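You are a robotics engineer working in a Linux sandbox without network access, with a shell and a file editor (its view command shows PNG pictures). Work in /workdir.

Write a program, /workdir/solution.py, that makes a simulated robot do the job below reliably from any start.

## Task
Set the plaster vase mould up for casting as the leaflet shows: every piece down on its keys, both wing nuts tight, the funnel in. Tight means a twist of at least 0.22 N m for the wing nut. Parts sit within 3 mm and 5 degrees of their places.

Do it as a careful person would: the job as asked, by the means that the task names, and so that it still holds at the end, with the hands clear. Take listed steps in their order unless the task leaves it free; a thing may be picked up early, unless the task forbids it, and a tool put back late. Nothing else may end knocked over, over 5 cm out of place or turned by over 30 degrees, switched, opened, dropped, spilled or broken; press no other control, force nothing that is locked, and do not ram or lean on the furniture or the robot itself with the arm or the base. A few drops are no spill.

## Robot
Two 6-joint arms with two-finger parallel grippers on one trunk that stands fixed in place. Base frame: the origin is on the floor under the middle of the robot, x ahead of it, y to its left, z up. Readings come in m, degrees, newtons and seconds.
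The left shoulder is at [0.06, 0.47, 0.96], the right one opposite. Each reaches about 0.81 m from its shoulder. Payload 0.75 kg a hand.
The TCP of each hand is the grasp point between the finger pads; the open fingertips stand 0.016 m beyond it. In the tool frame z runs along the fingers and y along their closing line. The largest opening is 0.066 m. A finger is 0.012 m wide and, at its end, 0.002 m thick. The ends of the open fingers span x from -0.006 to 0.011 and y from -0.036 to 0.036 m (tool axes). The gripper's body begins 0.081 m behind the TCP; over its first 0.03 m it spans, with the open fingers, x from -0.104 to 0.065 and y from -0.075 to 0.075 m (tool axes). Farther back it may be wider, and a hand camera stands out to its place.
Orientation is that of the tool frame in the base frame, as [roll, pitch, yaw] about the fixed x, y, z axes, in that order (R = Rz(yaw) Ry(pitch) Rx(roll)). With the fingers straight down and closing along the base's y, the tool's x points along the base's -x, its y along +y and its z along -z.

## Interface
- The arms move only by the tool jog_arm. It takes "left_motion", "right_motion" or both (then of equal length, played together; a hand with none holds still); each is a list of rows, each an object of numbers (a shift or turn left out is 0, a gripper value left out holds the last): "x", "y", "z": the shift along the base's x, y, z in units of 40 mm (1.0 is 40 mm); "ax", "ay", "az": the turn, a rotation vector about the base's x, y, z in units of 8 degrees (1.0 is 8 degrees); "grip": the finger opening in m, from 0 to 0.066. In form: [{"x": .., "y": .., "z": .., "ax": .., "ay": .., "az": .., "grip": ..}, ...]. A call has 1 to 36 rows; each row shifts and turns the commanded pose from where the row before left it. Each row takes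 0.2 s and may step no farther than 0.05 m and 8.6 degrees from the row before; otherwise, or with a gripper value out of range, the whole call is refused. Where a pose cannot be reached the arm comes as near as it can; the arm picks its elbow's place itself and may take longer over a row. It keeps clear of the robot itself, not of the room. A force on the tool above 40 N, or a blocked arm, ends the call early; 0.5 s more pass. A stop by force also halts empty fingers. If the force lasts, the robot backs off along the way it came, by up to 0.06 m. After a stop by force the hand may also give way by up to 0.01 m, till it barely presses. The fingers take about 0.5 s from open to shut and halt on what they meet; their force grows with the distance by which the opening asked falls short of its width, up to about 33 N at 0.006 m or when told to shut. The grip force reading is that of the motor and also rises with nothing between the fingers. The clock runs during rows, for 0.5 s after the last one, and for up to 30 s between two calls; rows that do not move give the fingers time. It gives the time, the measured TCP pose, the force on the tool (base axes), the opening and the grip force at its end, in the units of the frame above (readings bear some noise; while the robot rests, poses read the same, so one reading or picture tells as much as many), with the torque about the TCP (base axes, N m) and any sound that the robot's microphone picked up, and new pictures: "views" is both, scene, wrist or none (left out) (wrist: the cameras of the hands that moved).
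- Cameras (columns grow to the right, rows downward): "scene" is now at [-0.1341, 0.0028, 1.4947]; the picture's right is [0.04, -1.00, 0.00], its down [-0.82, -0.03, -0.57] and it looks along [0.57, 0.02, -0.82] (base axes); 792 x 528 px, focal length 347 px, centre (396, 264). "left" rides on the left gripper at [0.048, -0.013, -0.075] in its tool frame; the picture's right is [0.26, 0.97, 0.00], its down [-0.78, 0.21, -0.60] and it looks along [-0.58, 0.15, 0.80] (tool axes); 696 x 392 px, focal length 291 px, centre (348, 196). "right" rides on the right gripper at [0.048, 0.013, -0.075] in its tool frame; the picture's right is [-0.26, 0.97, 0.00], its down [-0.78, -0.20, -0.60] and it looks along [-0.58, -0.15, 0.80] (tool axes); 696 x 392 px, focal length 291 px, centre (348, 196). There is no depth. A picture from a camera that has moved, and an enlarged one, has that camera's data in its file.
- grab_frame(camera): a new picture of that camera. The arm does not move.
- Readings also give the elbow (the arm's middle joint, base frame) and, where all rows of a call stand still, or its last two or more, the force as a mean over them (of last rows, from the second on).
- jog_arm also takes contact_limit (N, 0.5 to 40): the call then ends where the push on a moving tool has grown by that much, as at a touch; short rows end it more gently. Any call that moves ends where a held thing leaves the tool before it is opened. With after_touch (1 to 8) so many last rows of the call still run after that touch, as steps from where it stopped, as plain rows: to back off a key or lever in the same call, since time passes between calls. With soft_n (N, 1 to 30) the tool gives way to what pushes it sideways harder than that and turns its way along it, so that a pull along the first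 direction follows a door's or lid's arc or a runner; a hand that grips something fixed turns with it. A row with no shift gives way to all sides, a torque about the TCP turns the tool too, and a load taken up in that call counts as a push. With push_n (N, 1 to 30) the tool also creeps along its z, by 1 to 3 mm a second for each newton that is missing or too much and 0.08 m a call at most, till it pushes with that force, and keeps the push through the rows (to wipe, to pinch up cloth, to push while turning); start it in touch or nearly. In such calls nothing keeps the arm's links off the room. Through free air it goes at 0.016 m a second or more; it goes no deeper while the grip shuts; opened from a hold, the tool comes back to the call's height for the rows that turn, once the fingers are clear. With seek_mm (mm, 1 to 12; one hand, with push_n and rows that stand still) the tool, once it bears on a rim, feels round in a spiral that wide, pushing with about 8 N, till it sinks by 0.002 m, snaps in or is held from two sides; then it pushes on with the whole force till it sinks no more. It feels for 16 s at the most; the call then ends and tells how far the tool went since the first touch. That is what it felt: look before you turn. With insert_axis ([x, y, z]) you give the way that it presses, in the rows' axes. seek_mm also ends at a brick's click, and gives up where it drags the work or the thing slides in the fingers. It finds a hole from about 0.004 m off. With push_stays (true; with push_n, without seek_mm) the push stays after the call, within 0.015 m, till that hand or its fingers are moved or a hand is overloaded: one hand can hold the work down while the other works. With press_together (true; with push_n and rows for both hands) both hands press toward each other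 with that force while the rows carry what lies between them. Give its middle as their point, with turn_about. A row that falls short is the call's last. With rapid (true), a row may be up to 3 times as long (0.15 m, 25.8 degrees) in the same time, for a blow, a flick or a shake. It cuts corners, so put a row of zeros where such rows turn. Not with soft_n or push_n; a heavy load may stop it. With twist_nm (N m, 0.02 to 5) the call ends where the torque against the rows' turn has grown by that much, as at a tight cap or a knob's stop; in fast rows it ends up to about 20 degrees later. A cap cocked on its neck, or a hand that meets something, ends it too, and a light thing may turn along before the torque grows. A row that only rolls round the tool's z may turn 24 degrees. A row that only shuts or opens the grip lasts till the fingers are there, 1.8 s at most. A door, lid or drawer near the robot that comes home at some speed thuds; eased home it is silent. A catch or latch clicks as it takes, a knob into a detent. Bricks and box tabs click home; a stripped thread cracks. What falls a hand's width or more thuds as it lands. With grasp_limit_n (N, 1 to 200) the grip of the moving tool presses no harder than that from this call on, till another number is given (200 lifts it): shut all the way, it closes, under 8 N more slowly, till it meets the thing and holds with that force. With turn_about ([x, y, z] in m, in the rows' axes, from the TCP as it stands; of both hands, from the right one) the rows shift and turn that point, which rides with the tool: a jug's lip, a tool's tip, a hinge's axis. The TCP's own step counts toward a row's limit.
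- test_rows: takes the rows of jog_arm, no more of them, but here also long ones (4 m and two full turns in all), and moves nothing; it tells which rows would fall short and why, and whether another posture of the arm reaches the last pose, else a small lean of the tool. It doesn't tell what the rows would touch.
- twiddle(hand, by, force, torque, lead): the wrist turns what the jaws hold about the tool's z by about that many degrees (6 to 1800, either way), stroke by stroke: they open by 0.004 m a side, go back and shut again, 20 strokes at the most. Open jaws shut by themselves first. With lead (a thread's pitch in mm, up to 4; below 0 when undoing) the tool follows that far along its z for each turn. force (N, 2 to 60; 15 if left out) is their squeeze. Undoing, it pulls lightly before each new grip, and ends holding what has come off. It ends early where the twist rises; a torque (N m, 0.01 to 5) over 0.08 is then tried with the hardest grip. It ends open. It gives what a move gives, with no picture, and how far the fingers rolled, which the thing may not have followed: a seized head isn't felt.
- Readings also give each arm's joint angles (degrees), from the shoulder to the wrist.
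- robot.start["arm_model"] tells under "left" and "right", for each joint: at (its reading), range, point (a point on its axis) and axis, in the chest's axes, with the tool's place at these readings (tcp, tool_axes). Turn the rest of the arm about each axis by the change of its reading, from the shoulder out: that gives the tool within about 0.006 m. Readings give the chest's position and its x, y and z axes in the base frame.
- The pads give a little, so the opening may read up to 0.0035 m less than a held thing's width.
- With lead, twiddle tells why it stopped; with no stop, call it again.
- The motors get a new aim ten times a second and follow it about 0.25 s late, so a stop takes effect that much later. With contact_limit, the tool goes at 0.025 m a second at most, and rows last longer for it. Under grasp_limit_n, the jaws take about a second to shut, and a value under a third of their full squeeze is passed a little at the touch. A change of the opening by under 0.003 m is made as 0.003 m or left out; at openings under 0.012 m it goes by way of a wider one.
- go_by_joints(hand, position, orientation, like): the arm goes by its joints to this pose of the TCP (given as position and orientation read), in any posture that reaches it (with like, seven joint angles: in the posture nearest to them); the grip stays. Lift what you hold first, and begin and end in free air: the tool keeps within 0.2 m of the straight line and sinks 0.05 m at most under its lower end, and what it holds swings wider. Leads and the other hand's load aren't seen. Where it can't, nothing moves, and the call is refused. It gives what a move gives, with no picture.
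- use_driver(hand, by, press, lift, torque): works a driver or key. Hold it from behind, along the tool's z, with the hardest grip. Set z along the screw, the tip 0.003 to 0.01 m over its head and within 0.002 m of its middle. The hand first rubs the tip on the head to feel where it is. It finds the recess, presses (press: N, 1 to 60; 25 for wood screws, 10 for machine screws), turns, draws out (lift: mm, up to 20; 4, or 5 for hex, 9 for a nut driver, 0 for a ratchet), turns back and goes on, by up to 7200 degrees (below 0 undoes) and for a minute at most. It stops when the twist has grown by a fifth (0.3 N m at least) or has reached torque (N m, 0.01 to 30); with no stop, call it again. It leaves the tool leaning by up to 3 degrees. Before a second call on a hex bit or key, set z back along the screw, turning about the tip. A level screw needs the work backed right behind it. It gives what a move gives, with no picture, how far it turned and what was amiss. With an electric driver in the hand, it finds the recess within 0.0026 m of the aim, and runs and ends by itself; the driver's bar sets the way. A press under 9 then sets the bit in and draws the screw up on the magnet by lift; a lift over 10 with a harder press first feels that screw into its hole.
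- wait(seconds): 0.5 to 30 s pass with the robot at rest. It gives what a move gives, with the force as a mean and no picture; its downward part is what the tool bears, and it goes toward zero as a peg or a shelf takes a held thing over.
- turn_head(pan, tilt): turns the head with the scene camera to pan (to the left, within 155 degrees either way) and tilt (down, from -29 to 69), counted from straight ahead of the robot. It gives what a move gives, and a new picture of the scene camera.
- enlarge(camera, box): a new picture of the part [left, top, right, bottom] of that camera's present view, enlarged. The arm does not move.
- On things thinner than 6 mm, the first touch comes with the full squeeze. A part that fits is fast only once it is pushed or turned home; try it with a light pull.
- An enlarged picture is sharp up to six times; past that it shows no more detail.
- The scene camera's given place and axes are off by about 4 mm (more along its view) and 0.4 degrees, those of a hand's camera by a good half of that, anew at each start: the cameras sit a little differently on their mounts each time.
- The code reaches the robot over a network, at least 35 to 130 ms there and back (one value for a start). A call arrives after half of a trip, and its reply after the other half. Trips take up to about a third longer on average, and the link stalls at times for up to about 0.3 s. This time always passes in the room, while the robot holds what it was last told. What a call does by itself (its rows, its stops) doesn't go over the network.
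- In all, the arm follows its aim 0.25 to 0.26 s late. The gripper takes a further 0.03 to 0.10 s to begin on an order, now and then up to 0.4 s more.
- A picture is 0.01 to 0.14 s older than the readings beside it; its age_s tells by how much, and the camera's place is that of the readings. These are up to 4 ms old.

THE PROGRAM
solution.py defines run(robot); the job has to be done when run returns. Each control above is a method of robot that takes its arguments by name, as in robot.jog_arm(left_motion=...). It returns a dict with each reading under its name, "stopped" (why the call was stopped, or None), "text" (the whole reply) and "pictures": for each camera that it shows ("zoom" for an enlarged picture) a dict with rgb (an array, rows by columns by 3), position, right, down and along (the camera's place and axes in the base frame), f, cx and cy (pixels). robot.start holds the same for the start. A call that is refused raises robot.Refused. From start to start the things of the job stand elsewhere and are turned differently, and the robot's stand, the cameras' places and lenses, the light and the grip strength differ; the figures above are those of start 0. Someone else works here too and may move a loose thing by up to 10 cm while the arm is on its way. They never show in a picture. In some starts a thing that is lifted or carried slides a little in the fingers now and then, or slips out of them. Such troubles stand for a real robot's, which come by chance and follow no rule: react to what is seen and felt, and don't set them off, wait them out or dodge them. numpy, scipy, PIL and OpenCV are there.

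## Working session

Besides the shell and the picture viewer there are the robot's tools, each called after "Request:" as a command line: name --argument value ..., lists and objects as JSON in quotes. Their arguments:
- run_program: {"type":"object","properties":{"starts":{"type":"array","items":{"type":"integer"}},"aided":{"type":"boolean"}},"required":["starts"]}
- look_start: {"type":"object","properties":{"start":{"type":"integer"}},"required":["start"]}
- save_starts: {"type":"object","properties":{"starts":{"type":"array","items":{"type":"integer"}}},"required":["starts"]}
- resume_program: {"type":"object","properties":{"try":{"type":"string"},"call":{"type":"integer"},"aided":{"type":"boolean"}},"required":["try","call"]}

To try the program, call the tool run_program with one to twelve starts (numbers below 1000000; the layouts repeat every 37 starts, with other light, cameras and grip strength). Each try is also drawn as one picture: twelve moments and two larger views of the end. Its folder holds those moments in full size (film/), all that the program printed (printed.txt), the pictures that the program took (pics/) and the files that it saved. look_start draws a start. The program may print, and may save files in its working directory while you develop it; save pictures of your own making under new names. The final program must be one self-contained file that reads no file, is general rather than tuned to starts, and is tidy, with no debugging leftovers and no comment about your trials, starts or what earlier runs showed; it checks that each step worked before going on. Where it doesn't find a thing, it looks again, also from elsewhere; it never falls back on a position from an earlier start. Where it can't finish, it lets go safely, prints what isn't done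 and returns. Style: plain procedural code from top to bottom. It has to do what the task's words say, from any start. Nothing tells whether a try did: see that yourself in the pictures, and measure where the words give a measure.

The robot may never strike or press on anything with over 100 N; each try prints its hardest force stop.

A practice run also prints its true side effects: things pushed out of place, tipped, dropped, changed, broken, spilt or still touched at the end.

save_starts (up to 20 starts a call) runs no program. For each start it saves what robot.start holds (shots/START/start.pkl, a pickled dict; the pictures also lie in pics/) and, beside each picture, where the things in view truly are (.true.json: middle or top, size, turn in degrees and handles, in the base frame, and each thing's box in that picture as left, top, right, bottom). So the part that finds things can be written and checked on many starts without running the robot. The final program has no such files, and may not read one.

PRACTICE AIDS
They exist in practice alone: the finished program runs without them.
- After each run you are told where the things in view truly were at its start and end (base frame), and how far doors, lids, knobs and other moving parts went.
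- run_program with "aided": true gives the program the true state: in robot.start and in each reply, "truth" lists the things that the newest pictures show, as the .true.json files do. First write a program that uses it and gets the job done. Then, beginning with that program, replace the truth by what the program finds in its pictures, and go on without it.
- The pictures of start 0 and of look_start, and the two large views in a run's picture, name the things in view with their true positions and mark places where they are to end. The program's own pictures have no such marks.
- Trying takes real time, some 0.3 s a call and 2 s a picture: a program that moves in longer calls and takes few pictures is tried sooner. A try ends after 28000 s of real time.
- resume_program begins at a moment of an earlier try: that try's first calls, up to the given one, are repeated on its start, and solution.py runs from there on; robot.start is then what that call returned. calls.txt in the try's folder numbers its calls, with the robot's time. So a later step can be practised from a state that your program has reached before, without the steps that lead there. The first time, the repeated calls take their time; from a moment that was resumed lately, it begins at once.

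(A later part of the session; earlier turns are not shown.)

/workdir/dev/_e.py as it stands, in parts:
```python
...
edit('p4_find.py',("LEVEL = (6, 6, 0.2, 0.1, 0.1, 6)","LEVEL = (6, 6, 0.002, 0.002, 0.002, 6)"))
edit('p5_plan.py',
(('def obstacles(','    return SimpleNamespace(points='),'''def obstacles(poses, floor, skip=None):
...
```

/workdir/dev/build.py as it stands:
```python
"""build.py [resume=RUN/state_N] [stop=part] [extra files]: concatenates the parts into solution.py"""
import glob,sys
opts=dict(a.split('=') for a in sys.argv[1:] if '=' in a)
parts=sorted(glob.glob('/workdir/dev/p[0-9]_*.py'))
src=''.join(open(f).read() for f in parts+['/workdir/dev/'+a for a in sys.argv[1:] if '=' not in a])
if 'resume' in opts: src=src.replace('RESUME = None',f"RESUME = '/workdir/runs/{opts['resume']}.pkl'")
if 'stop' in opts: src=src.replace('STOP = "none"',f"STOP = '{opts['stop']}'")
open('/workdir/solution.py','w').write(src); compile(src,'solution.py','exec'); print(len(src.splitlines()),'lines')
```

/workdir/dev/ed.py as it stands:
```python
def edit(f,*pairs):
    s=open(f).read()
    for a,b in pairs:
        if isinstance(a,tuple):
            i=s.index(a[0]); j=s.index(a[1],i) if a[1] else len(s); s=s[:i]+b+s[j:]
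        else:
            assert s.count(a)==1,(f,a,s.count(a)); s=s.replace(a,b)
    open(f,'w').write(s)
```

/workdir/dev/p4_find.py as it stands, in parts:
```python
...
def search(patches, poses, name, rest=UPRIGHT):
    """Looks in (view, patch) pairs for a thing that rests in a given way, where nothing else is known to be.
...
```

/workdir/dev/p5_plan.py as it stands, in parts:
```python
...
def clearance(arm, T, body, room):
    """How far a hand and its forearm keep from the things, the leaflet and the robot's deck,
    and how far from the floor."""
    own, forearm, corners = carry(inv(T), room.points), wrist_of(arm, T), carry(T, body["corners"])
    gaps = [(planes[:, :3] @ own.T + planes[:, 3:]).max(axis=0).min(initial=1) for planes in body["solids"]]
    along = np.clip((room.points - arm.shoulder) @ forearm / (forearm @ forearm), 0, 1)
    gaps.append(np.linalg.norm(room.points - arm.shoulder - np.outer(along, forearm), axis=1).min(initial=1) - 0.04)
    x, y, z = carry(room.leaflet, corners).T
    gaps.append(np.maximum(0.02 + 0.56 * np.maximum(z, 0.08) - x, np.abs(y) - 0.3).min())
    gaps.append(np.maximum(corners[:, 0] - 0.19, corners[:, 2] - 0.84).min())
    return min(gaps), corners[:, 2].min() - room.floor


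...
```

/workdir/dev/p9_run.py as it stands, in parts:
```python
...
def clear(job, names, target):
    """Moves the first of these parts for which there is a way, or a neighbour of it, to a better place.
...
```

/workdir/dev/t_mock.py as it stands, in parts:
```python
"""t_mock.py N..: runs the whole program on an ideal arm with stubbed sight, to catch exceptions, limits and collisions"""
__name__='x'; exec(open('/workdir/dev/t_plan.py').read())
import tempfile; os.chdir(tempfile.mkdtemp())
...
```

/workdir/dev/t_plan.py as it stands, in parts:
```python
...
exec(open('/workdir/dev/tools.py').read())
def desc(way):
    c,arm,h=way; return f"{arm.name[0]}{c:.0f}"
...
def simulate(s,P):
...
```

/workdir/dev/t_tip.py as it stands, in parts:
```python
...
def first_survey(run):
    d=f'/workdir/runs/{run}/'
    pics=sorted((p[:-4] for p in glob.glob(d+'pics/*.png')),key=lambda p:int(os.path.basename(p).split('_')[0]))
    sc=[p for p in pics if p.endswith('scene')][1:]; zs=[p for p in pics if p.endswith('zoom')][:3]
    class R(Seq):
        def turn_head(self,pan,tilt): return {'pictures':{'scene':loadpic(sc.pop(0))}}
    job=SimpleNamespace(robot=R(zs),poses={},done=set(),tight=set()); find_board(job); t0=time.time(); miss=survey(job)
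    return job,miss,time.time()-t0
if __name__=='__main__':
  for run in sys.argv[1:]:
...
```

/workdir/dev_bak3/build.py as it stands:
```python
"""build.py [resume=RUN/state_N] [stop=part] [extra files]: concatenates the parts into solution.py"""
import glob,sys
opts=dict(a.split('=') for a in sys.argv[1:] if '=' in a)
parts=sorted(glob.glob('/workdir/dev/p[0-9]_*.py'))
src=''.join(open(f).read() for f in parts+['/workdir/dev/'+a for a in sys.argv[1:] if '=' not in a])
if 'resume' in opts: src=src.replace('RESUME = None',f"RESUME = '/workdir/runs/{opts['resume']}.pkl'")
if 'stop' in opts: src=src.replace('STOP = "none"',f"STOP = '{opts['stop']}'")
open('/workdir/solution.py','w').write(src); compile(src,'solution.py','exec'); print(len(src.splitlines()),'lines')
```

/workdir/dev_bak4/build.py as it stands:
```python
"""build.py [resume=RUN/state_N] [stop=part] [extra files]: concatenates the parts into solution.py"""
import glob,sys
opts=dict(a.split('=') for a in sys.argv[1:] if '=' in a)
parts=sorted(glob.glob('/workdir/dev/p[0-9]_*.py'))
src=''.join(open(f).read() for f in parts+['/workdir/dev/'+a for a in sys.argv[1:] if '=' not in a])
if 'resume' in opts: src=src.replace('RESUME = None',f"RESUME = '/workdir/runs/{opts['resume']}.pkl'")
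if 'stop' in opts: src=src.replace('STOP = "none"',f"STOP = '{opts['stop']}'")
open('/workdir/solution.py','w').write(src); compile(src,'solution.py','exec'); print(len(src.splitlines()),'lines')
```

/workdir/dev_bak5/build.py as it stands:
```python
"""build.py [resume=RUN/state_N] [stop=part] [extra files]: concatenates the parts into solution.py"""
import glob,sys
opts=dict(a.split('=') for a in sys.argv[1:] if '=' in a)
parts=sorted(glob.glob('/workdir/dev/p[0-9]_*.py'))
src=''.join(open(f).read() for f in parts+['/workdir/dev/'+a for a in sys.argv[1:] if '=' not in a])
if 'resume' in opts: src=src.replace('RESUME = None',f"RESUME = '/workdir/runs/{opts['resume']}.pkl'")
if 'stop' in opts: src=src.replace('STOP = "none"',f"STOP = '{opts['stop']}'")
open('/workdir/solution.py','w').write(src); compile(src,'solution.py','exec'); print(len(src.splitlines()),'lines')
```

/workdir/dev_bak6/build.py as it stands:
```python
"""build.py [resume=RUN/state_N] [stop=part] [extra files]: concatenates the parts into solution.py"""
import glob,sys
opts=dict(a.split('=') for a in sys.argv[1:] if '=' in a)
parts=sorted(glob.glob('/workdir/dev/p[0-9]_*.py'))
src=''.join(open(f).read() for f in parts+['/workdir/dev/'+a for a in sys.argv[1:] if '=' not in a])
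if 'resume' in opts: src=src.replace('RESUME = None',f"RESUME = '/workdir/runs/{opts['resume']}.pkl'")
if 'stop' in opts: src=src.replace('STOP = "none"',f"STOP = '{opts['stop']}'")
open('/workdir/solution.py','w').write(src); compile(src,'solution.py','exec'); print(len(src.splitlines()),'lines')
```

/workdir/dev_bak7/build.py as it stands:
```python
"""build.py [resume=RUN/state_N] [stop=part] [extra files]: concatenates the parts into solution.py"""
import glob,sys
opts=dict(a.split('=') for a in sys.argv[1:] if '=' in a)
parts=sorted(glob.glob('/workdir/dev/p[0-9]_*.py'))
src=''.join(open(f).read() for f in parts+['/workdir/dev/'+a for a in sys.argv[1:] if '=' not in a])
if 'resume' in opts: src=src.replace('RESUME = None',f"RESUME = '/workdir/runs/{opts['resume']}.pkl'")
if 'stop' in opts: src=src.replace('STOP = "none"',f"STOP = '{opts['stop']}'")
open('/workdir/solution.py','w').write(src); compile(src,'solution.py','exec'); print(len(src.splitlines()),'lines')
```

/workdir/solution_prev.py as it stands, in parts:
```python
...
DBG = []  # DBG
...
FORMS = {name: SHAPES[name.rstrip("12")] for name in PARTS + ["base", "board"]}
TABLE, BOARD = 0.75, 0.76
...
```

```bash
cd /workdir/dev; python3 - <<'EOF'
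from ed import edit
edit('p5_plan.py',
('''    return min(gaps), corners[:, 2].min() - room.floor
''','''    above_board = (x < 0) & (x > -FORMS["board"]["dims"][1]) & (np.abs(y) < FORMS["board"]["dims"][0] / 2)
    return min(gaps), (corners[:, 2] - np.maximum(room.floor, BOARD * above_board)).min()
'''),
('''and how far from the floor."""''','''and how far from the floor or the board."""'''))
EOF
cat > /tmp/real.py <<'EOF'
import sys; runs=sys.argv[1:]; sys.argv=sys.argv[:1]
exec(open('/workdir/dev/t_tip.py').read().split("if __name__")[0])
__name__='x'; src=open('/workdir/dev/t_plan.py').read(); exec(src[src.index('def desc'):])
for run in runs:
    job,miss,t=first_survey(run); DBG.clear(); simulate(int(run.split('start')[1])%37,{k:v for k,v in job.poses.items() if k!='head'})
EOF
python3 /tmp/real.py 027_start12 027_start16 025_start115 > /tmp/f1.txt 2>&1 & python3 /tmp/real.py 027_start21 027_start22 025_start121 > /tmp/f2.txt 2>&1; wait; cat /tmp/f1.txt /tmp/f2.txt
```

```text
12 ok 48 s 2 ferries F:bar.l F:nut1.r S[0.38 0.13]90 foot.l10 blue1.l0 blue2.l0 pink1.l0 pink2.l0 top.r30 bar.l0 nut1.r20 nut2.l30 funnel.l30 TIGHT
16 ok 43 s 1 ferries F:bar.l S[0.43 0.02]90 foot.l10 blue1.l0 blue2.l10 pink1.l10 pink2.l0 top.r20 bar.l10 nut1.r10 nut2.l0 funnel.r20
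4 ok 40 s 1 ferries F:bar.l S[0.43 0.02]90 foot.l10 blue1.l10 blue2.l0 pink1.l10 pink2.l0 top.r30 bar.l10 nut1.r0 nut2.r40 funnel.l10
21 ok 49 s 2 ferries F:bar.l F:nut2.r S[0.4  0.04]90 foot.l10 blue1.l0 blue2.l0 pink1.l0 pink2.l0 top.r20 bar.l0 nut1.r0 nut2.r40 funnel.r40
22 ok 47 s 2 ferries F:bar.r F:nut2.r S[0.4  0.04]90 foot.l10 blue1.l0 blue2.l10 pink1.l0 pink2.l0 top.r20 bar.r20 nut1.r0 nut2.r40 funnel.r20
10 ok 44 s 1 ferries F:bar.l S[0.43 0.02]90 foot.l10 blue1.l10 blue2.l0 pink1.l10 pink2.l0 top.r20 bar.l10 nut1.l10 nut2.r0 funnel.r20
```

```bash
cd /workdir/dev; python3 build.py; cp -r /workdir/dev /workdir/dev_bak8
```

```text
2139 lines
```

Request:
run_program --starts '[49,51,52,53,58,59,60]'

```text
start 49: the program ran to its end; ended at 1344 s after 743 calls; force stops 0; side effects: none; picture: runs/029_start49/film.png
truly, at the start (base frame, m): mould clamp base middle [0.516, 0.118, 0.834], turned -89.0 degrees; white mould foot middle [0.36, 0.38, 0.772], turned -79.0 degrees; blue mould half middle [0.474, 0.297, 0.781], turned -89.0 degrees; blue mould half middle [0.573, 0.398, 0.781], turned 1.0 degrees; pink mould half middle [0.574, 0.298, 0.781], turned 91.0 degrees; pink mould half middle [0.473, 0.397, 0.781], turned 1.0 degrees; yellow mould top middle [0.589, -0.182, 0.768], turned 71.0 degrees; wooden clamp bar middle [0.39, 0.1, 0.766], turned -86.0 degrees; green slip funnel middle [0.453, -0.091, 0.786], turned 58.0 degrees; wing nut middle [0.611, 0.134, 0.77], turned -174.0 degrees; wing nut middle [0.309, -0.2, 0.76], turned 120.0 degrees; mould ware board middle [0.476, 0.117, 0.763], turned -89.0 degrees
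truly, at the end (base frame, m): mould clamp base middle [0.394, 0.11, 0.834], turned -92.0 degrees; white mould foot middle [0.394, 0.11, 0.786], turned -91.0 degrees; blue mould half middle [0.393, 0.082, 0.813], turned -91.0 degrees; blue mould half middle [0.394, 0.138, 0.813], turned 88.0 degrees; pink mould half middle [0.393, 0.082, 0.849], turned -91.0 degrees; pink mould half middle [0.393, 0.138, 0.849], turned 88.0 degrees; yellow mould top middle [0.393, 0.11, 0.872], turned 89.0 degrees; wooden clamp bar middle [0.393, 0.11, 0.886], turned -92.0 degrees; green slip funnel middle [0.393, 0.11, 0.894], turned 64.0 degrees; wing nut middle [0.397, 0.186, 0.902], turned 50.0 degrees; wing nut middle [0.392, 0.034, 0.902], turned 114.0 degrees; mould ware board middle [0.476, 0.117, 0.763], turned -89.0 degrees
The mould is set up.
setbacks 1 rounds 18 t 1343.6

start 51: the program ran to its end; ended at 1654 s after 937 calls; force stops 0; side effects: none; picture: runs/029_start51/film.png
truly, at the start (base frame, m): mould clamp base middle [0.58, -0.02, 0.834], turned -90.0 degrees; white mould foot middle [0.44, 0.18, 0.772], turned -90.0 degrees; blue mould half middle [0.54, 0.16, 0.781], turned -90.0 degrees; blue mould half middle [0.64, 0.26, 0.781], turned 0.0 degrees; pink mould half middle [0.64, 0.16, 0.781], turned 90.0 degrees; pink mould half middle [0.54, 0.26, 0.781], turned 0.0 degrees; yellow mould top middle [0.626, -0.307, 0.768], turned 80.0 degrees; wooden clamp bar middle [0.393, -0.082, 0.766], turned -91.0 degrees; green slip funnel middle [0.516, -0.246, 0.786], turned 135.0 degrees; wing nut middle [0.643, -0.203, 0.77], turned -110.0 degrees; wing nut middle [0.523, -0.177, 0.77], turned 76.0 degrees; mould ware board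 middle [0.54, -0.02, 0.763], turned -90.0 degrees
truly, at the end (base frame, m): mould clamp base middle [0.422, 0.017, 0.834], turned -91.0 degrees; white mould foot middle [0.422, 0.017, 0.786], turned 89.0 degrees; blue mould half middle [0.421, -0.011, 0.813], turned -90.0 degrees; blue mould half middle [0.421, 0.046, 0.813], turned 89.0 degrees; pink mould half middle [0.421, 0.045, 0.849], turned 89.0 degrees; pink mould half middle [0.421, -0.011, 0.849], turned -91.0 degrees; yellow mould top middle [0.421, 0.017, 0.872], turned 89.0 degrees; wooden clamp bar middle [0.421, 0.016, 0.886], turned 89.0 degrees; green slip funnel middle [0.421, 0.016, 0.894], turned 173.0 degrees; wing nut middle [0.421, -0.059, 0.902], turned -91.0 degrees; wing nut middle [0.423, 0.093, 0.902], turned -54.0 degrees
The mould is set up.
setbacks 2 rounds 24 t 1653.8

start 52: the program ran to its end; ended at 1437 s after 794 calls; force stops 0; side effects: none; picture: runs/029_start52/film.png
truly, at the start (base frame, m): mould clamp base middle [0.521, 0.074, 0.834], turned -91.0 degrees; white mould foot middle [0.339, 0.246, 0.772], turned 88.0 degrees; blue mould half middle [0.484, 0.255, 0.781], turned -91.0 degrees; blue mould half middle [0.586, 0.353, 0.781], turned -1.0 degrees; pink mould half middle [0.584, 0.254, 0.781], turned 89.0 degrees; pink mould half middle [0.486, 0.355, 0.781], turned -1.0 degrees; yellow mould top middle [0.321, -0.238, 0.768], turned -89.0 degrees; wooden clamp bar middle [0.381, 0.077, 0.766], turned -91.0 degrees; green slip funnel middle [0.357, -0.054, 0.786], turned -178.0 degrees; wing nut middle [0.492, -0.187, 0.77], turned -114.0 degrees; wing nut middle [0.439, -0.047, 0.77], turned 87.0 degrees; mould ware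 board middle [0.481, 0.075, 0.763], turned -91.0 degrees
truly, at the end (base frame, m): mould clamp base middle [0.414, 0.115, 0.834], turned -107.0 degrees; white mould foot middle [0.415, 0.115, 0.786], turned -107.0 degrees; blue mould half middle [0.407, 0.088, 0.813], turned -107.0 degrees; blue mould half middle [0.423, 0.142, 0.813], turned 73.0 degrees; pink mould half middle [0.406, 0.089, 0.849], turned -107.0 degrees; pink mould half middle [0.423, 0.143, 0.849], turned 73.0 degrees; yellow mould top middle [0.414, 0.115, 0.872], turned -107.0 degrees; wooden clamp bar middle [0.413, 0.115, 0.886], turned -107.0 degrees; green slip funnel middle [0.414, 0.115, 0.894], turned 118.0 degrees; wing nut middle [0.392, 0.042, 0.902], turned -144.0 degrees; wing nut middle [0.436, 0.187, 0.902], turned 70.0 degrees
The mould is set up.
setbacks 0 rounds 19 t 1436.6

start 53: the program ran to its end; ended at 1968 s after 1129 calls; force stops 0; side effects: none; picture: runs/029_start53/film.png
truly, at the start (base frame, m): mould clamp base middle [0.48, 0.03, 0.834], turned -90.0 degrees; white mould foot middle [0.305, 0.304, 0.772], turned 4.0 degrees; blue mould half middle [0.44, 0.21, 0.781], turned -90.0 degrees; blue mould half middle [0.54, 0.31, 0.781], turned 0.0 degrees; pink mould half middle [0.54, 0.21, 0.781], turned 90.0 degrees; pink mould half middle [0.44, 0.31, 0.781], turned 0.0 degrees; yellow mould top middle [0.601, -0.245, 0.768], turned 173.0 degrees; wooden clamp bar middle [0.34, 0.03, 0.766], turned -90.0 degrees; green slip funnel middle [0.336, -0.118, 0.786], turned -120.0 degrees; wing nut middle [0.263, -0.054, 0.76], turned -80.0 degrees; wing nut middle [0.42, -0.235, 0.77], turned -111.0 degrees; mould ware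 board middle [0.44, 0.03, 0.763], turned -90.0 degrees
truly, at the end (base frame, m): mould clamp base middle [0.434, 0.013, 0.834], turned -92.0 degrees; white mould foot middle [0.435, 0.012, 0.786], turned -92.0 degrees; blue mould half middle [0.434, -0.016, 0.813], turned -93.0 degrees; blue mould half middle [0.436, 0.04, 0.813], turned 88.0 degrees; pink mould half middle [0.434, -0.016, 0.849], turned -93.0 degrees; pink mould half middle [0.436, 0.04, 0.849], turned 88.0 degrees; yellow mould top middle [0.434, 0.012, 0.872], turned -92.0 degrees; wooden clamp bar middle [0.435, 0.013, 0.886], turned -92.0 degrees; green slip funnel middle [0.435, 0.012, 0.894], turned -111.0 degrees; wing nut middle [0.437, 0.089, 0.902], turned 119.0 degrees; wing nut middle [0.431, -0.063, 0.902], turned -95.0 degrees
The mould is set up.
setbacks 2 rounds 27 t 1967.5

start 58: the program ran to its end; ended at 1977 s after 1160 calls; force stops 0; side effects: none; picture: runs/029_start58/film.png
truly, at the start (base frame, m): mould clamp base middle [0.53, 0.13, 0.834], turned -90.0 degrees; white mould foot middle [0.339, 0.404, 0.772], turned -104.0 degrees; blue mould half middle [0.49, 0.31, 0.781], turned -90.0 degrees; blue mould half middle [0.59, 0.41, 0.781], turned 0.0 degrees; pink mould half middle [0.59, 0.31, 0.781], turned 90.0 degrees; pink mould half middle [0.49, 0.41, 0.781], turned 0.0 degrees; yellow mould top middle [0.589, -0.164, 0.768], turned 76.0 degrees; wooden clamp bar middle [0.38, 0.125, 0.766], turned -132.0 degrees; green slip funnel middle [0.592, -0.033, 0.786], turned 127.0 degrees; wing nut middle [0.482, -0.185, 0.77], turned -113.0 degrees; wing nut middle [0.308, -0.176, 0.76], turned 75.0 degrees; mould ware board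 middle [0.49, 0.13, 0.763], turned -90.0 degrees
truly, at the end (base frame, m): mould clamp base middle [0.404, 0.043, 0.834], turned -91.0 degrees; white mould foot middle [0.404, 0.043, 0.786], turned 89.0 degrees; blue mould half middle [0.404, 0.015, 0.813], turned -91.0 degrees; blue mould half middle [0.405, 0.071, 0.813], turned 89.0 degrees; pink mould half middle [0.404, 0.015, 0.849], turned -92.0 degrees; pink mould half middle [0.406, 0.071, 0.849], turned 88.0 degrees; yellow mould top middle [0.404, 0.043, 0.872], turned 88.0 degrees; wooden clamp bar middle [0.403, 0.043, 0.886], turned -91.0 degrees; green slip funnel middle [0.404, 0.044, 0.894], turned -71.0 degrees; wing nut middle [0.402, -0.033, 0.902], turned -111.0 degrees; wing nut middle [0.405, 0.119, 0.902], turned 120.0 degrees; mould ware board middle [0.491, 0.131, 0.763], turned -90.0 degrees
The mould is set up.
setbacks 3 rounds 30 t 1976.9

start 59: the program ran to its end; ended at 1570 s after 868 calls; force stops 0; side effects: none; picture: runs/029_start59/film.png
truly, at the start (base frame, m): mould clamp base middle [0.527, 0.052, 0.834], turned -90.0 degrees; white mould foot middle [0.386, 0.251, 0.772], turned -90.0 degrees; blue mould half middle [0.486, 0.232, 0.781], turned -90.0 degrees; blue mould half middle [0.586, 0.333, 0.781], turned 0.0 degrees; pink mould half middle [0.586, 0.233, 0.781], turned 90.0 degrees; pink mould half middle [0.486, 0.332, 0.781], turned 0.0 degrees; yellow mould top middle [0.583, -0.173, 0.768], turned 146.0 degrees; wooden clamp bar middle [0.403, -0.034, 0.766], turned -97.0 degrees; green slip funnel middle [0.331, -0.245, 0.786], turned -44.0 degrees; wing nut middle [0.415, -0.255, 0.77], turned -33.0 degrees; wing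 nut middle [0.315, -0.126, 0.762], turned 30.0 degrees; mould ware board middle [0.487, 0.052, 0.763], turned -90.0 degrees
truly, at the end (base frame, m): mould clamp base middle [0.396, 0.042, 0.834], turned -88.0 degrees; white mould foot middle [0.396, 0.042, 0.786], turned -88.0 degrees; blue mould half middle [0.397, 0.014, 0.813], turned -87.0 degrees; blue mould half middle [0.395, 0.07, 0.813], turned 92.0 degrees; pink mould half middle [0.397, 0.014, 0.849], turned -87.0 degrees; pink mould half middle [0.395, 0.07, 0.849], turned 91.0 degrees; yellow mould top middle [0.397, 0.042, 0.872], turned -88.0 degrees; wooden clamp bar middle [0.396, 0.041, 0.886], turned 92.0 degrees; green slip funnel middle [0.397, 0.041, 0.894], turned 0.0 degrees; wing nut middle [0.399, -0.034, 0.902], turned 79.0 degrees; wing nut middle [0.393, 0.118, 0.902], turned 172.0 degrees
The mould is set up.
setbacks 3 rounds 20 t 1570.0

start 60: the program ran to its end; ended at 1560 s after 886 calls; force stops 0; side effects: none; picture: runs/029_start60/film.png
truly, at the start (base frame, m): mould clamp base middle [0.53, -0.07, 0.834], turned -90.0 degrees; white mould foot middle [0.362, 0.146, 0.772], turned 90.0 degrees; blue mould half middle [0.49, 0.11, 0.781], turned -90.0 degrees; blue mould half middle [0.59, 0.21, 0.781], turned 0.0 degrees; pink mould half middle [0.59, 0.11, 0.781], turned 90.0 degrees; pink mould half middle [0.49, 0.21, 0.781], turned 0.0 degrees; yellow mould top middle [0.529, -0.38, 0.768], turned -115.0 degrees; wooden clamp bar middle [0.343, -0.045, 0.766], turned 71.0 degrees; green slip funnel middle [0.347, -0.179, 0.786], turned -99.0 degrees; wing nut middle [0.595, -0.262, 0.77], turned 38.0 degrees; wing nut middle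 [0.448, -0.384, 0.77], turned -102.0 degrees; mould ware board middle [0.49, -0.07, 0.763], turned -90.0 degrees
truly, at the end (base frame, m): mould clamp base middle [0.402, 0.007, 0.834], turned -90.0 degrees; white mould foot middle [0.402, 0.007, 0.786], turned 90.0 degrees; blue mould half middle [0.402, 0.035, 0.813], turned 90.0 degrees; blue mould half middle [0.403, -0.021, 0.813], turned -91.0 degrees; pink mould half middle [0.403, -0.021, 0.849], turned -90.0 degrees; pink mould half middle [0.403, 0.035, 0.849], turned 90.0 degrees; yellow mould top middle [0.402, 0.006, 0.872], turned -90.0 degrees; wooden clamp bar middle [0.401, 0.007, 0.886], turned 90.0 degrees; green slip funnel middle [0.401, 0.006, 0.894], turned -91.0 degrees; wing nut middle [0.402, 0.083, 0.902], turned -11.0 degrees; wing nut middle [0.402, -0.069, 0.902], turned -109.0 degrees
The mould is set up.
setbacks 1 rounds 21 t 1559.1
```

```bash
cd /workdir/dev; cat ev.sh; for s in 49 51 52 53 58 59 60; do echo "== $s"; ./ev.sh 029_start$s | cut -c1-170; done
```

```text
#!/bin/bash
# ev.sh run: events only
W=200 ./v.sh $1 | grep -E "SETBACK|FERRY|SLIDE|SOUND|STOPPED|LOST|PUT|gone${X:+|$X}" | sed -E 's/; the commanded pose is now the measured one \[\]//; s/hand out of reach, approached as far as the arm can//' | cut -c1-${C:-130}
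== 49
FERRY bar left 2.3 [0.516 0.478] [-0. -0. 1.] 57.1
SETBACK 1 foot 97.0
FERRY bar left 2.4 [0.516 0.478] [-0. -0. 1.] 107.7
FERRY nut1 right 8.1 [0.362 -0.183] [0. 0. 1.] TIGHT 180.6
SLIDE [0.4 0.11] 90 (array([0.4 , 0.11]), 90) 230.8
 gone base 0.71
== 51
FERRY foot left 0.0 [0.445 0.239] [0. 0. 1.] 52.8
FERRY bar right 0.4 [0.424 -0.221] [0. 0. 1.] 123.1
FERRY blue2 left 0.5 [0.626 0.318] [-0. 0. 1.] 170.6
FERRY pink2 left 7.2 [0.546 0.338] [-0. 0. 1.] 218.3
STOPPED 242.4 stopped in row 9 (left hand): the held thing left the tool
SETBACK 1 foot 242.4
LOST pink2 [0.653 0.1679 0.8698] 0.0 242.4
 gone pink2 0.32
FERRY blue1 left 6.7 [0.525 0.178] [-0. -0. 1.] 252.4
FERRY pink2 left 5.9 [0.546 0.338] [-0. 0. 1.] 312.7
FERRY nut1 right 1.4 [0.543 -0.342] [0. 0. 1.] 362.4
FERRY nut2 right 4.9 [0.483 -0.361] [0. 0. 1.] 413.4
SLIDE [0.43 0.02] 90 (array([0.43, 0.02]), 90) 465.4
STOPPED 834.8 stopped in row 7 (right hand): the held thing left the tool
SETBACK 2 top 834.8
LOST top [0.6259 -0.3123 0.783] 0.0 834.8
STOPPED 1523.2 stopped in row 2 (right hand): the torque grew by the amount asked
== 52
FERRY bar left 0.8 [0.446 0.437] [-0. -0. 1.] 57.5
FERRY nut2 right 4.9 [0.338 0.099] [0. -0. 1.] 133.4
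FERRY nut2 left 0.0 [0.364 0.359] [-0. -0. 1.] 200.1
SLIDE [0.42 0.11] 79 (array([0.42, 0.11]), 79) 251.8
 gone base 0.52
== 53
FERRY bar left 0.0 [0.317 0.111] [0. -0. 1.] 59.7
SLIDE [0.43 0.02] 90 (array([0.43, 0.02]), 90) 137.6
SETBACK 1 top 523.4
FERRY nut2 right 5.8 [0.317 -0.009] [-0. 0. 1.] 938.5
SETBACK 2 funnel 1647.7
PUT BACK funnel 0 [0.317 -0.089] 1647.7
== 58
FERRY bar left 2.2 [0.408 0.294] [0. 0. 1.] 56.3
FERRY nut2 right 8.8 [0.55 -0.065] [0. 0. 1.] 133.0
FERRY nut2 right 5.6 [0.37 0.034] [0. -0. 1.] 199.8
FERRY nut2 left 0.0 [0.349 0.193] [0. 0. 1.] 269.4
SLIDE [0.4 0.04] 90 (array([0.4 , 0.04]), 90) 329.5
SETBACK 1 nut2 1119.0
SETBACK 2 funnel 1597.2
SETBACK 3 funnel 1725.6
PUT BACK funnel 0 [0.529 0.095] 1725.6
== 59
FERRY bar right 0.1 [0.431 -0.19] [-0. 0. 1.] 57.4
FERRY nut2 right 2.7 [0.431 -0.11] [0. -0. 1.] 136.2
SLIDE [0.4 0.04] 90 (array([0.4 , 0.04]), 90) 196.9
STOPPED 519.2 stopped in row 7 (left hand): the held thing left the tool
SETBACK 1 pink2 519.2
LOST pink2 [0.4937 0.3309 0.7914] 0.0 519.2
STOPPED 547.1 stopped in row 7 (left hand): the held thing left the tool
SETBACK 2 pink2 547.1
LOST pink2 [0.488 0.3301 0.7911] 0.0 547.1
SETBACK 3 bar 716.0
PUT BACK bar 15 [0.431 -0.19] 716.0
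 gone bar 0.51
== 60
FERRY foot left 0.0 [0.39 0.205] [0. -0. 1.] 54.6
FERRY blue2 left 0.3 [0.49 0.285] [-0. 0. 1.] 127.8
FERRY bar right 0.0 [0.367 -0.354] [0. -0. 1.] 176.1
FERRY pink1 left 5.8 [0.529 0.105] [0. 0. 1.] 227.5
SLIDE [0.4 0.] 90 (array([0.4, 0.]), 90) 278.0
SETBACK 1 nut1 865.7
 gone base 0.7
```

View /workdir/runs/029_start58/film.png

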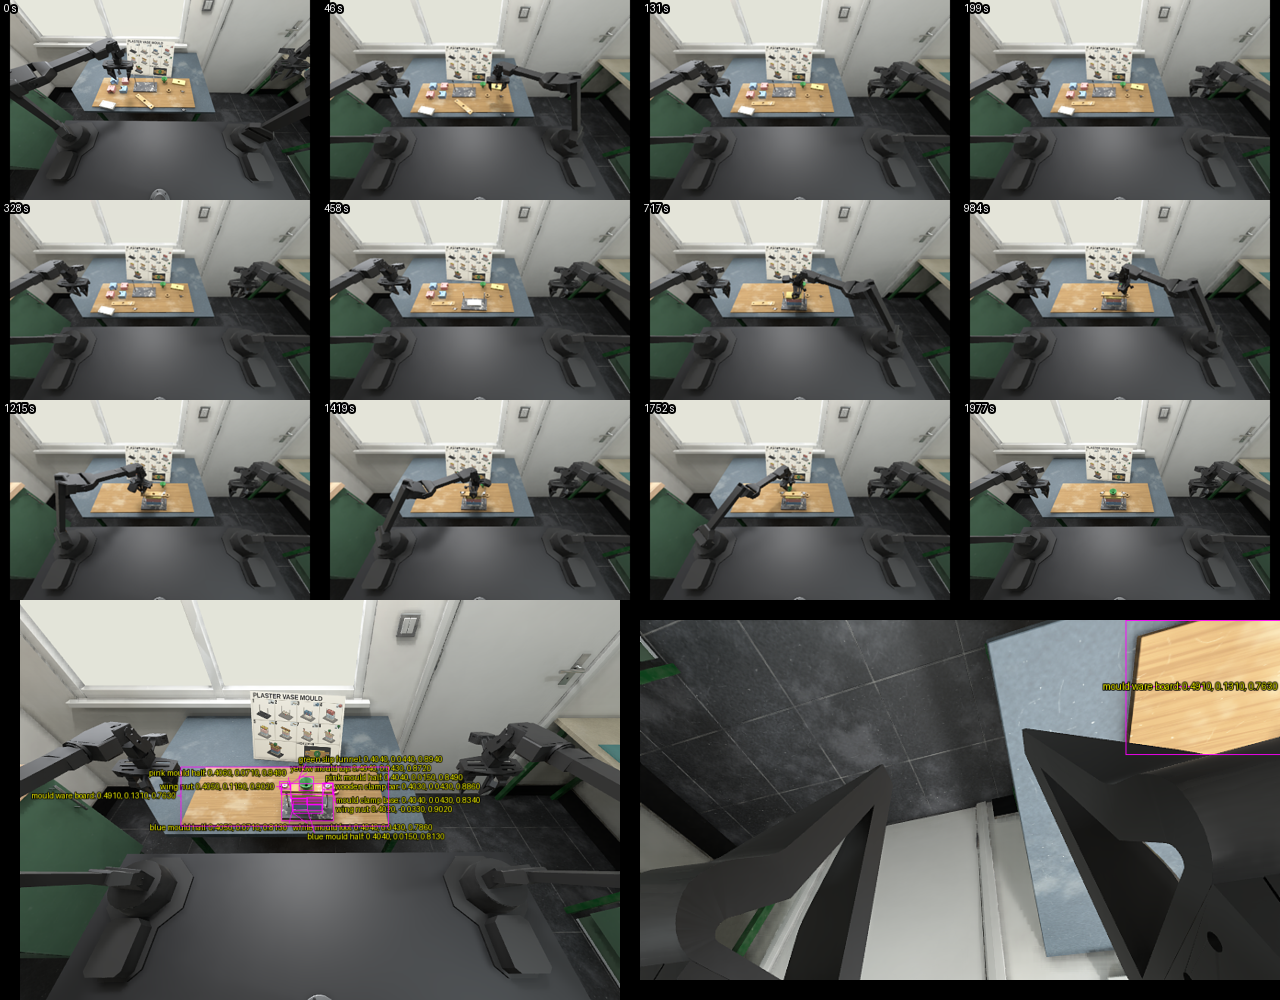

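```bash
cd /workdir/dev; cat v.sh; for s in 49 51 52 53 58 59 60; do echo "== $s"; grep -E "STROKE|SLACKEN|LINE UP|REDO" /workdir/runs/029_start$s/dbg.txt | python3 -c "
import sys,re
txt=sys.stdin.read()
for l in txt.split('\n'):
    if 'STROKE' in l:
        m=re.search(r'h (\S+) seen (\S+) w \S+ \S+ turn (\S+) .*idle (\S+) M \[(.*?)(\]|$)',l); M=[float(x) for x in m.group(5).split()]
        if len(M)>3 or (M and max(M)>.2) or int(m.group(3))<60: print('   h',m.group(1),'seen',m.group(2),'turn',m.group(3),'idle',m.group(4),'last',M[-5:])
    elif l: print(l[:80])
"; done
```

```text
#!/bin/bash
# v.sh rundir [from-line]: compact debug view
grep -v '  search' /workdir/runs/$1/dbg.txt | cut -c1-${W:-150} | awk '/^ *\[o/{printf " %s",$1;next}{printf "\n%s",$0}' | sed -E 's/ +/ /g; s/\[ /[/g; s/ \]/]/g' | tail -n +${2:-1}; echo
== 49
   h 0.8 seen 0.9 turn 179 idle 0.05 last [0.01, -0.01, -0.02, 0.01, 0.03]
   h 0.2 seen -0.0 turn 179 idle 0.05 last [-0.04, 0.0, -0.01, 0.03, 0.04]
   h -0.4 seen -0.7 turn 85 idle 0.05 last [0.12, 0.23, 0.24, 0.24, 0.36]
   h 0.8 seen 0.3 turn 179 idle 0.05 last [0.06, 0.14, 0.11, 0.09, 0.09]
   h 0.2 seen 0.3 turn 110 idle 0.05 last [0.2, 0.21, 0.24, 0.3, 0.33]
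== 51
   h 0.8 seen 1.4 turn 179 idle 0.05 last [-0.01, 0.01, -0.01, 0.01, 0.03]
   h 0.2 seen 0.8 turn 178 idle 0.05 last [0.08, 0.07, 0.16, 0.08, 0.27]
   h -0.3 seen 0.2 turn 13 idle 0.05 last []
   h 0.8 seen 1.0 turn 179 idle 0.04 last [0.04, 0.03, 0.01, 0.06, 0.06]
   h 0.2 seen 0.8 turn 149 idle 0.04 last [0.13, 0.22, 0.25, 0.27, 0.31]
== 52
LINE UP left [-2.1 -1.1  0. ] 1201.1
   h 0.8 seen 0.9 turn 179 idle 0.06 last [-0.01, -0.03, -0.03, -0.04, -0.01]
   h 0.2 seen -0.2 turn 179 idle 0.06 last [0.03, 0.06, -0.02, 0.1, 0.08]
   h -0.4 seen -0.2 turn 62 idle 0.06 last [0.07, 0.09, 0.24, 0.31, 0.34]
   h 0.8 seen 0.6 turn 179 idle 0.04 last [0.07, 0.05, 0.05, 0.13, 0.06]
   h 0.2 seen 0.2 turn 165 idle 0.04 last [0.21, 0.24, 0.24, 0.29, 0.33]
== 53
LINE UP left [-1.7 -1.6 -0. ] 1256.8
LINE UP left [-1.8 -0.4  0. ] 1292.8
   h 0.8 seen 0.3 turn 180 idle 0.04 last [-0.01, 0.01, 0.0, -0.01, 0.0]
   h 0.2 seen 0.0 turn 179 idle 0.04 last [0.0, 0.07, 0.03, 0.13, 0.16]
   h -0.4 seen 0.2 turn 53 idle 0.04 last [0.2, 0.15, 0.23, 0.31, 0.37]
   h 1.0 seen 0.2 turn 179 idle 0.06 last [-0.0, 0.05, 0.07, 0.06, 0.08]
   h 0.4 seen -0.4 turn 178 idle 0.06 last [0.12, 0.15, 0.22, 0.2, 0.21]
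   h -0.1 seen -0.9 turn 77 idle 0.06 last [0.24, 0.2, 0.27, 0.32, 0.34]
REDO [ 1.5 -1.1] 1680.3
  SLACKEN nut1 -123 56 0.0169
REDO [ 1.3 -1.1] 1714.2
  SLACKEN nut2 -35 144 0.0169
   h 0.1 seen 0.2 turn 149 idle 0.04 last [0.14, 0.08, 0.19, 0.27, 0.36]
   h 0.2 seen 0.4 turn 178 idle 0.06 last [0.11, 0.14, 0.14, 0.22, 0.24]
   h -0.3 seen -0.4 turn 61 idle 0.06 last [0.12, 0.2, 0.24, 0.31, 0.3]
== 58
LINE UP left [-1.7 -0.5  0. ] 1365.8
LINE UP left [-1.7 -0.3  0. ] 1398.6
   h 0.8 seen 1.1 turn 180 idle 0.03 last [0.01, 0.0, 0.03, 0.05, 0.01]
   h 0.2 seen 0.8 turn 178 idle 0.03 last [0.1, 0.2, 0.19, 0.13, 0.15]
   h -0.3 seen 0.5 turn 54 idle 0.03 last [0.14, 0.14, 0.1, 0.25, 0.33]
   h 0.8 seen -0.6 turn 179 idle 0.05 last [0.06, 0.05, 0.05, 0.06, 0.05]
   h 0.2 seen -0.3 turn 125 idle 0.05 last [0.19, 0.24, 0.24, 0.3, 0.4]
REDO [ 1.9 -0.2] 1765.1
  SLACKEN nut1 -157 23 0.0167
REDO [ 1.8 -0.2] 1799.3
  SLACKEN nut2 -28 152 0.0167
   h 0.1 seen 1.0 turn 165 idle 0.03 last [0.12, 0.13, 0.09, 0.28, 0.36]
   h 0.4 seen 1.0 turn 154 idle 0.05 last [0.09, 0.08, 0.15, 0.16, 0.17]
   h -0.0 seen -0.2 turn 38 idle 0.05 last [0.24, 0.26, 0.27, 0.36]
== 59
   h 0.8 seen 0.8 turn 179 idle 0.04 last [-0.0, -0.0, 0.03, 0.02, 0.02]
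   h 0.2 seen 0.3 turn 178 idle 0.04 last [0.09, 0.2, 0.17, 0.1, 0.1]
   h -0.3 seen -0.1 turn 53 idle 0.04 last [0.13, 0.16, 0.24, 0.3, 0.37]
   h 0.8 seen 1.2 turn 179 idle 0.02 last [0.09, 0.1, 0.09, 0.07, 0.12]
   h 0.2 seen -0.8 turn 117 idle 0.02 last [0.21, 0.27, 0.21, 0.28, 0.36]
== 60
LINE UP right [-1.3 -1.5 -0. ] 1329.8
   h 0.8 seen 0.9 turn 180 idle 0.05 last [-0.03, -0.0, -0.01, -0.0, 0.01]
   h 0.2 seen 0.3 turn 179 idle 0.05 last [0.14, 0.04, 0.15, 0.12, 0.14]
   h -0.3 seen -0.1 turn 21 idle 0.05 last [0.27, 0.35]
   h 0.8 seen 0.3 turn 179 idle 0.04 last [0.08, 0.09, 0.08, 0.07, 0.11]
   h 0.2 seen 0.2 turn 125 idle 0.04 last [0.21, 0.24, 0.22, 0.28, 0.33]
```

```bash
cd /workdir/dev; for s in 49 51 52 53 58 59 60; do echo "== $s"; grep -E "firm|LINE UP|pushed|REDO|CALL|SEAT" /workdir/runs/029_start$s/dbg.txt | sed -n '/SEAT bar/,$p' | sed -E 's/ missing.*//; s/ +/ /g; s/\[ /[/g' | awk '/firm/{printf "\n%s",$0;next}{printf " | %s",$0}' | cut -c1-170; echo; done
```

```text
== 49
 | SEAT bar left 0.0 605.4
 firm top:0.97[1.5 0.5] | CALL 352 ['nut1'] | SEAT nut1 right 1.0 667.5
 firm top:0.98[1.6 0.4] bar:0.97[0.4 -1.1] | CALL 384 ['nut1']
 firm top:0.99[-2. -0.2] bar:0.98[-1.5 0.5] | CALL 477 ['nut2'] | SEAT nut2 left 3.3 913.3
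 firm top:0.98[-2.2 -0.2] bar:0.97[-1.5 0.5] | CALL 509 ['nut2']
 firm top:0.99[-1.9 -0.2] bar:0.97[-1.2 0.5] | CALL 600 ['nut2']
 firm top:0.99[-2. -0.] bar:0.97[-1.2 0.7] | CALL 662 ['nut1']
 firm top:0.98[-2.5 -0.2] bar:0.96[-1.9 0.4] | CALL 709 ['funnel'] | SEAT funnel right 3.6 1288.6
 firm top:0.99[-2.4 -0.2] bar:0.96[-1.8 0.4] | CALL 743 []

== 51
 | SEAT bar right 1.8 900.1
 firm top:1.00[-1.3 -0.3] | CALL 532 ['nut1'] | SEAT nut1 right 8.2 958.3
 firm top:1.00[-1.6 -0.1] bar:0.99[-1.6 -0.8] | CALL 566 ['nut1']
 firm top:1.00[-1.4 -0.1] bar:0.99[-1.4 -0.8] | CALL 666 ['nut2'] | SEAT nut2 right 0.1 1219.9
 firm top:1.00[-1.9 -0.2] bar:1.00[-1.5 -0.9] | CALL 698 ['nut2']
 firm top:1.00[-2.2 -0.1] bar:0.99[-1.8 -0.8] | CALL 793 ['nut2']
 firm top:1.00[-2. -0.2] bar:0.98[-1.4 -0.9] | CALL 847 ['nut1']
 firm top:1.00[-1.9 -0.1] bar:0.98[-1.4 -0.8] | CALL 902 ['funnel'] | SEAT funnel right 1.0 1599.2
 firm top:1.00[-1.9 -0.2] bar:0.96[-1.3 -0.9] | CALL 937 []

== 52
 | SEAT bar left 0.0 653.4
 firm top:0.99[1.5 0.8] | CALL 375 ['nut1'] | SEAT nut1 right 1.0 703.6
 firm top:1.00[1.4 0.7] bar:0.98[-1.2 0.9] | CALL 406 ['nut1']
 firm top:1.00[0.7 1.4] bar:0.98[-1.2 1.2] | CALL 503 ['nut2'] | SEAT nut2 left 0.0 954.6
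 firm top:1.00[0.8 1.6] bar:0.98[-1.1 1.4] | CALL 534 ['nut2']
 firm top:1.00[0.8 1.6] bar:0.98[-1.1 1.3] | CALL 629 ['nut2'] | LINE UP left [-2.1 -1.1 0. ] 1201.1 |  pushed [-0.3 0.1 -0. ]
 firm top:1.00[-0.5 0.7] bar:0.98[-0.9 -0.2] | CALL 650 ['nut2']
 firm top:1.00[-0.5 0.9] bar:0.97[-0.6 0. ] | CALL 710 ['nut1']
 firm top:1.00[-0.9 0.8] bar:0.98[-1.3 -0.2] | CALL 761 ['funnel'] | SEAT funnel left 1.1 1381.8
 firm top:0.99[-1.1 0.8] bar:0.97[-1.4 -0.2] | CALL 794 []

== 53
 | SEAT bar left 0.3 608.8
 firm top:1.00[0.9 0.8] | CALL 362 ['nut1'] | SEAT nut1 right 0.1 672.3
 firm top:1.00[0.9 0.7] bar:0.98[-0.5 0.6] | CALL 392 ['nut1']
 firm top:1.00[1.8 0.8] bar:0.98[0.4 -0. ] | CALL 497 ['nut2']
 firm top:1.00[1.8 0.8] bar:0.98[0.4 -0. ] | CALL 530 ['nut2'] | SEAT nut2 left 0.1 999.6
 firm top:1.00[1.6 0.8] bar:0.98[0.2 0. ] | CALL 562 ['nut2']
 firm top:1.00[1.8 0.8] bar:0.94[0.3 0. ] | CALL 657 ['nut2'] | LINE UP left [-1.7 -1.6 -0. ] 1256.8 |  pushed [0. 0. 0.]
 firm top:1.00[0.9 -0.5] bar:0.97[-0.9 -0.7] | CALL 678 ['nut2'] | LINE UP left [-1.8 -0.4 0. ] 1292.8 |  pushed [1.2 0. 0. ]
 firm top:1.00[-0.2 -1. ] bar:0.98[-1.4 -0.7] | CALL 704 ['nut2']
 firm top:1.00[-0. -0.9] bar:0.95[-1. 0.2] | CALL 771 ['nut1']
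 firm top:1.00[-0.2 -1. ] bar:0.95[-1.7 0. ] | CALL 836 ['funnel'] | SEAT funnel right 1.0 1518.1
 firm top:0.99[-0.3 -1. ] bar:0.91[-1.7 0.1] | CALL 894 ['funnel'] | SEAT funnel left 0.8 1600.6
 firm top:1.00[-0.2 -1. ] bar:0.95[-1.7 0.1] | CALL 944 ['funnel'] | REDO [1.5 -1.1] 1680.3
 firm top:1.00[-0.1 -1. ] bar:0.94[-1.5 0.1] | CALL 964 ['funnel'] | REDO [1.3 -1.1] 1714.2
 firm top:1.00[-0.1 -1.1] bar:0.97[-1.5 -0.1] | CALL 988 ['funnel'] | SEAT funnel right 1.0 1754.4
 firm top:1.00[-0.4 -1.1] bar:0.95[0. 0.8] | CALL 1020 ['funnel'] | SEAT funnel left 1.0 1808.9
 firm top:1.00[-0.4 -1.2] bar:0.96[0. 0.2] | CALL 1053 ['nut2']
 firm top:1.00[-0.4 -1. ] bar:0.96[0. 0.4] | CALL 1083 ['nut1']
 firm top:1.00[-0.6 -1.1] bar:0.94[-0.2 0.2] | CALL 1129 []

== 58
 | SEAT bar left 0.0 727.0
 firm top:0.93[-0.1 -0. ] | CALL 415 ['bar'] | SEAT bar left 2.1 777.3
 firm top:1.00[-0. -0.1] | CALL 448 ['nut1'] | SEAT nut1 right 0.0 825.0
 firm top:0.97[-0.3 -0.2] bar:0.98[-0.1 -0.8] | CALL 490 ['nut1']
 firm top:0.99[1. -0.5] bar:0.95[-0.8 -1. ] | CALL 600 ['nut2'] | SEAT nut2 left 1.1 1107.5
 firm top:1.00[1. -0.5] bar:0.95[-0.8 -1. ] | CALL 611 ['nut2'] | SEAT nut2 left 0.0 1129.8
 firm top:1.00[0.9 -0.4] bar:0.93[-0.9 -0.9] | CALL 641 ['nut2']
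 firm top:1.00[0.9 -0.4] bar:0.94[-0.8 -0.9] | CALL 730 ['nut2'] | LINE UP left [-1.7 -0.5 0. ] 1365.8 |  pushed [-0.3 0. -0. ]
 firm top:1.00[0.8 -0.7] bar:0.93[-0.9 -0.8] | CALL 750 ['nut2'] | LINE UP left [-1.7 -0.3 0. ] 1398.6 |  pushed [-0.2 0. -0. ]
 firm top:1.00[1.3 -0.8] bar:0.92[-0.4 -0.6] | CALL 775 ['nut2']
 firm top:1.00[1. -0.7] bar:0.92[-0.7 -0.5] | CALL 838 ['nut1']
 firm top:1.00[0.5 -0.9] bar:0.91[-1.4 -0.7] | CALL 887 ['funnel'] | SEAT funnel right 4.0 1581.5
 firm top:1.00[0.5 -0.9] bar:0.91[-1.4 -0.7] | CALL 901 ['funnel'] | SEAT funnel right 4.1 1607.9
 firm top:1.00[0.5 -0.9] bar:0.91[-1.4 -0.8] | CALL 947 ['funnel'] | SEAT funnel left 0.0 1671.8
 firm top:1.00[0.5 -0.9] bar:0.90[-1.4 -0.7] | CALL 1014 ['funnel'] | REDO [1.9 -0.2] 1765.1
 firm top:1.00[0.7 -0.7] bar:0.91[-1.1 -0.5] | CALL 1035 ['funnel'] | REDO [1.8 -0.2] 1799.3
 firm top:1.00[0.8 -0.9] bar:0.92[-1.1 -0.7] | CALL 1059 ['funnel'] | SEAT funnel left 0.3 1837.0
 firm top:1.00[-0. -0.4] bar:0.95[-0.9 -0.1] | CALL 1093 ['nut2']
 firm top:1.00[-0. -0.3] bar:0.94[-0.9 0.1] | CALL 1122 ['nut1']
 firm top:1.00[-0.1 -0.3] bar:0.95[-1.1 -0.3] | CALL 1160 []

== 59
 | SEAT bar right 1.3 665.1
 firm top:1.00[1.1 0.2] | CALL 400 ['bar'] | SEAT bar right 1.7 759.6
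 firm top:1.00[1.1 0.2] | CALL 461 ['nut1'] | SEAT nut1 right 0.0 842.1
 firm top:1.00[0.9 0.1] bar:0.98[0.3 0.1] | CALL 493 ['nut1']
 firm top:1.00[1.3 0.1] bar:1.00[0.3 0.2] | CALL 598 ['nut2'] | SEAT nut2 right 6.5 1117.5
 firm top:1.00[1.1 0. ] bar:0.98[0.1 0.2] | CALL 632 ['nut2']
 firm top:1.00[0.8 -0.4] bar:0.99[0.2 -0.8] | CALL 723 ['nut2']
 firm top:1.00[0.5 -0.3] bar:0.99[0. -0.7] | CALL 785 ['nut1']
 firm top:0.99[0.3 -0.5] bar:0.97[-0.4 -0.9] | CALL 833 ['funnel'] | SEAT funnel right 1.0 1514.1
 firm top:0.99[0.1 -0.6] bar:0.96[-0.5 -1. ] | CALL 868 []

== 60
 | SEAT bar right 0.4 677.2
 firm top:1.00[1.1 0.1] | CALL 426 ['nut1'] | SEAT nut1 right 0.0 757.5
 firm top:1.00[0.7 -0.1] bar:0.99[0.2 0.9] | CALL 466 ['nut1']
 firm top:1.00[0.9 -0.1] bar:0.99[0.3 0.9] | CALL 496 ['nut1']
 firm top:1.00[1.3 0.3] bar:0.96[-1. 0.9] | CALL 594 ['nut2'] | SEAT nut2 right 3.9 1076.3
 firm top:1.00[1.1 0.5] bar:0.96[-1.3 1.1] | CALL 623 ['nut2']
 firm top:1.00[1.3 0.5] bar:0.98[-0. -0.8] | CALL 724 ['nut2'] | LINE UP right [-1.3 -1.5 -0. ] 1329.8 |  pushed [-0.6 -0. -0. ]
 firm top:1.00[0.1 -1. ] bar:0.99[-0.9 -0.9] | CALL 743 ['nut2']
 firm top:1.00[-0.1 -0.9] bar:0.99[-1.1 -0.7] | CALL 800 ['nut1']
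 firm top:1.00[-0.4 -1. ] bar:0.97[-1.5 -0.9] | CALL 853 ['funnel'] | SEAT funnel right 0.3 1505.0
 firm top:1.00[-0.5 -1. ] bar:0.95[-1.7 -0.9] | CALL 886 []
```

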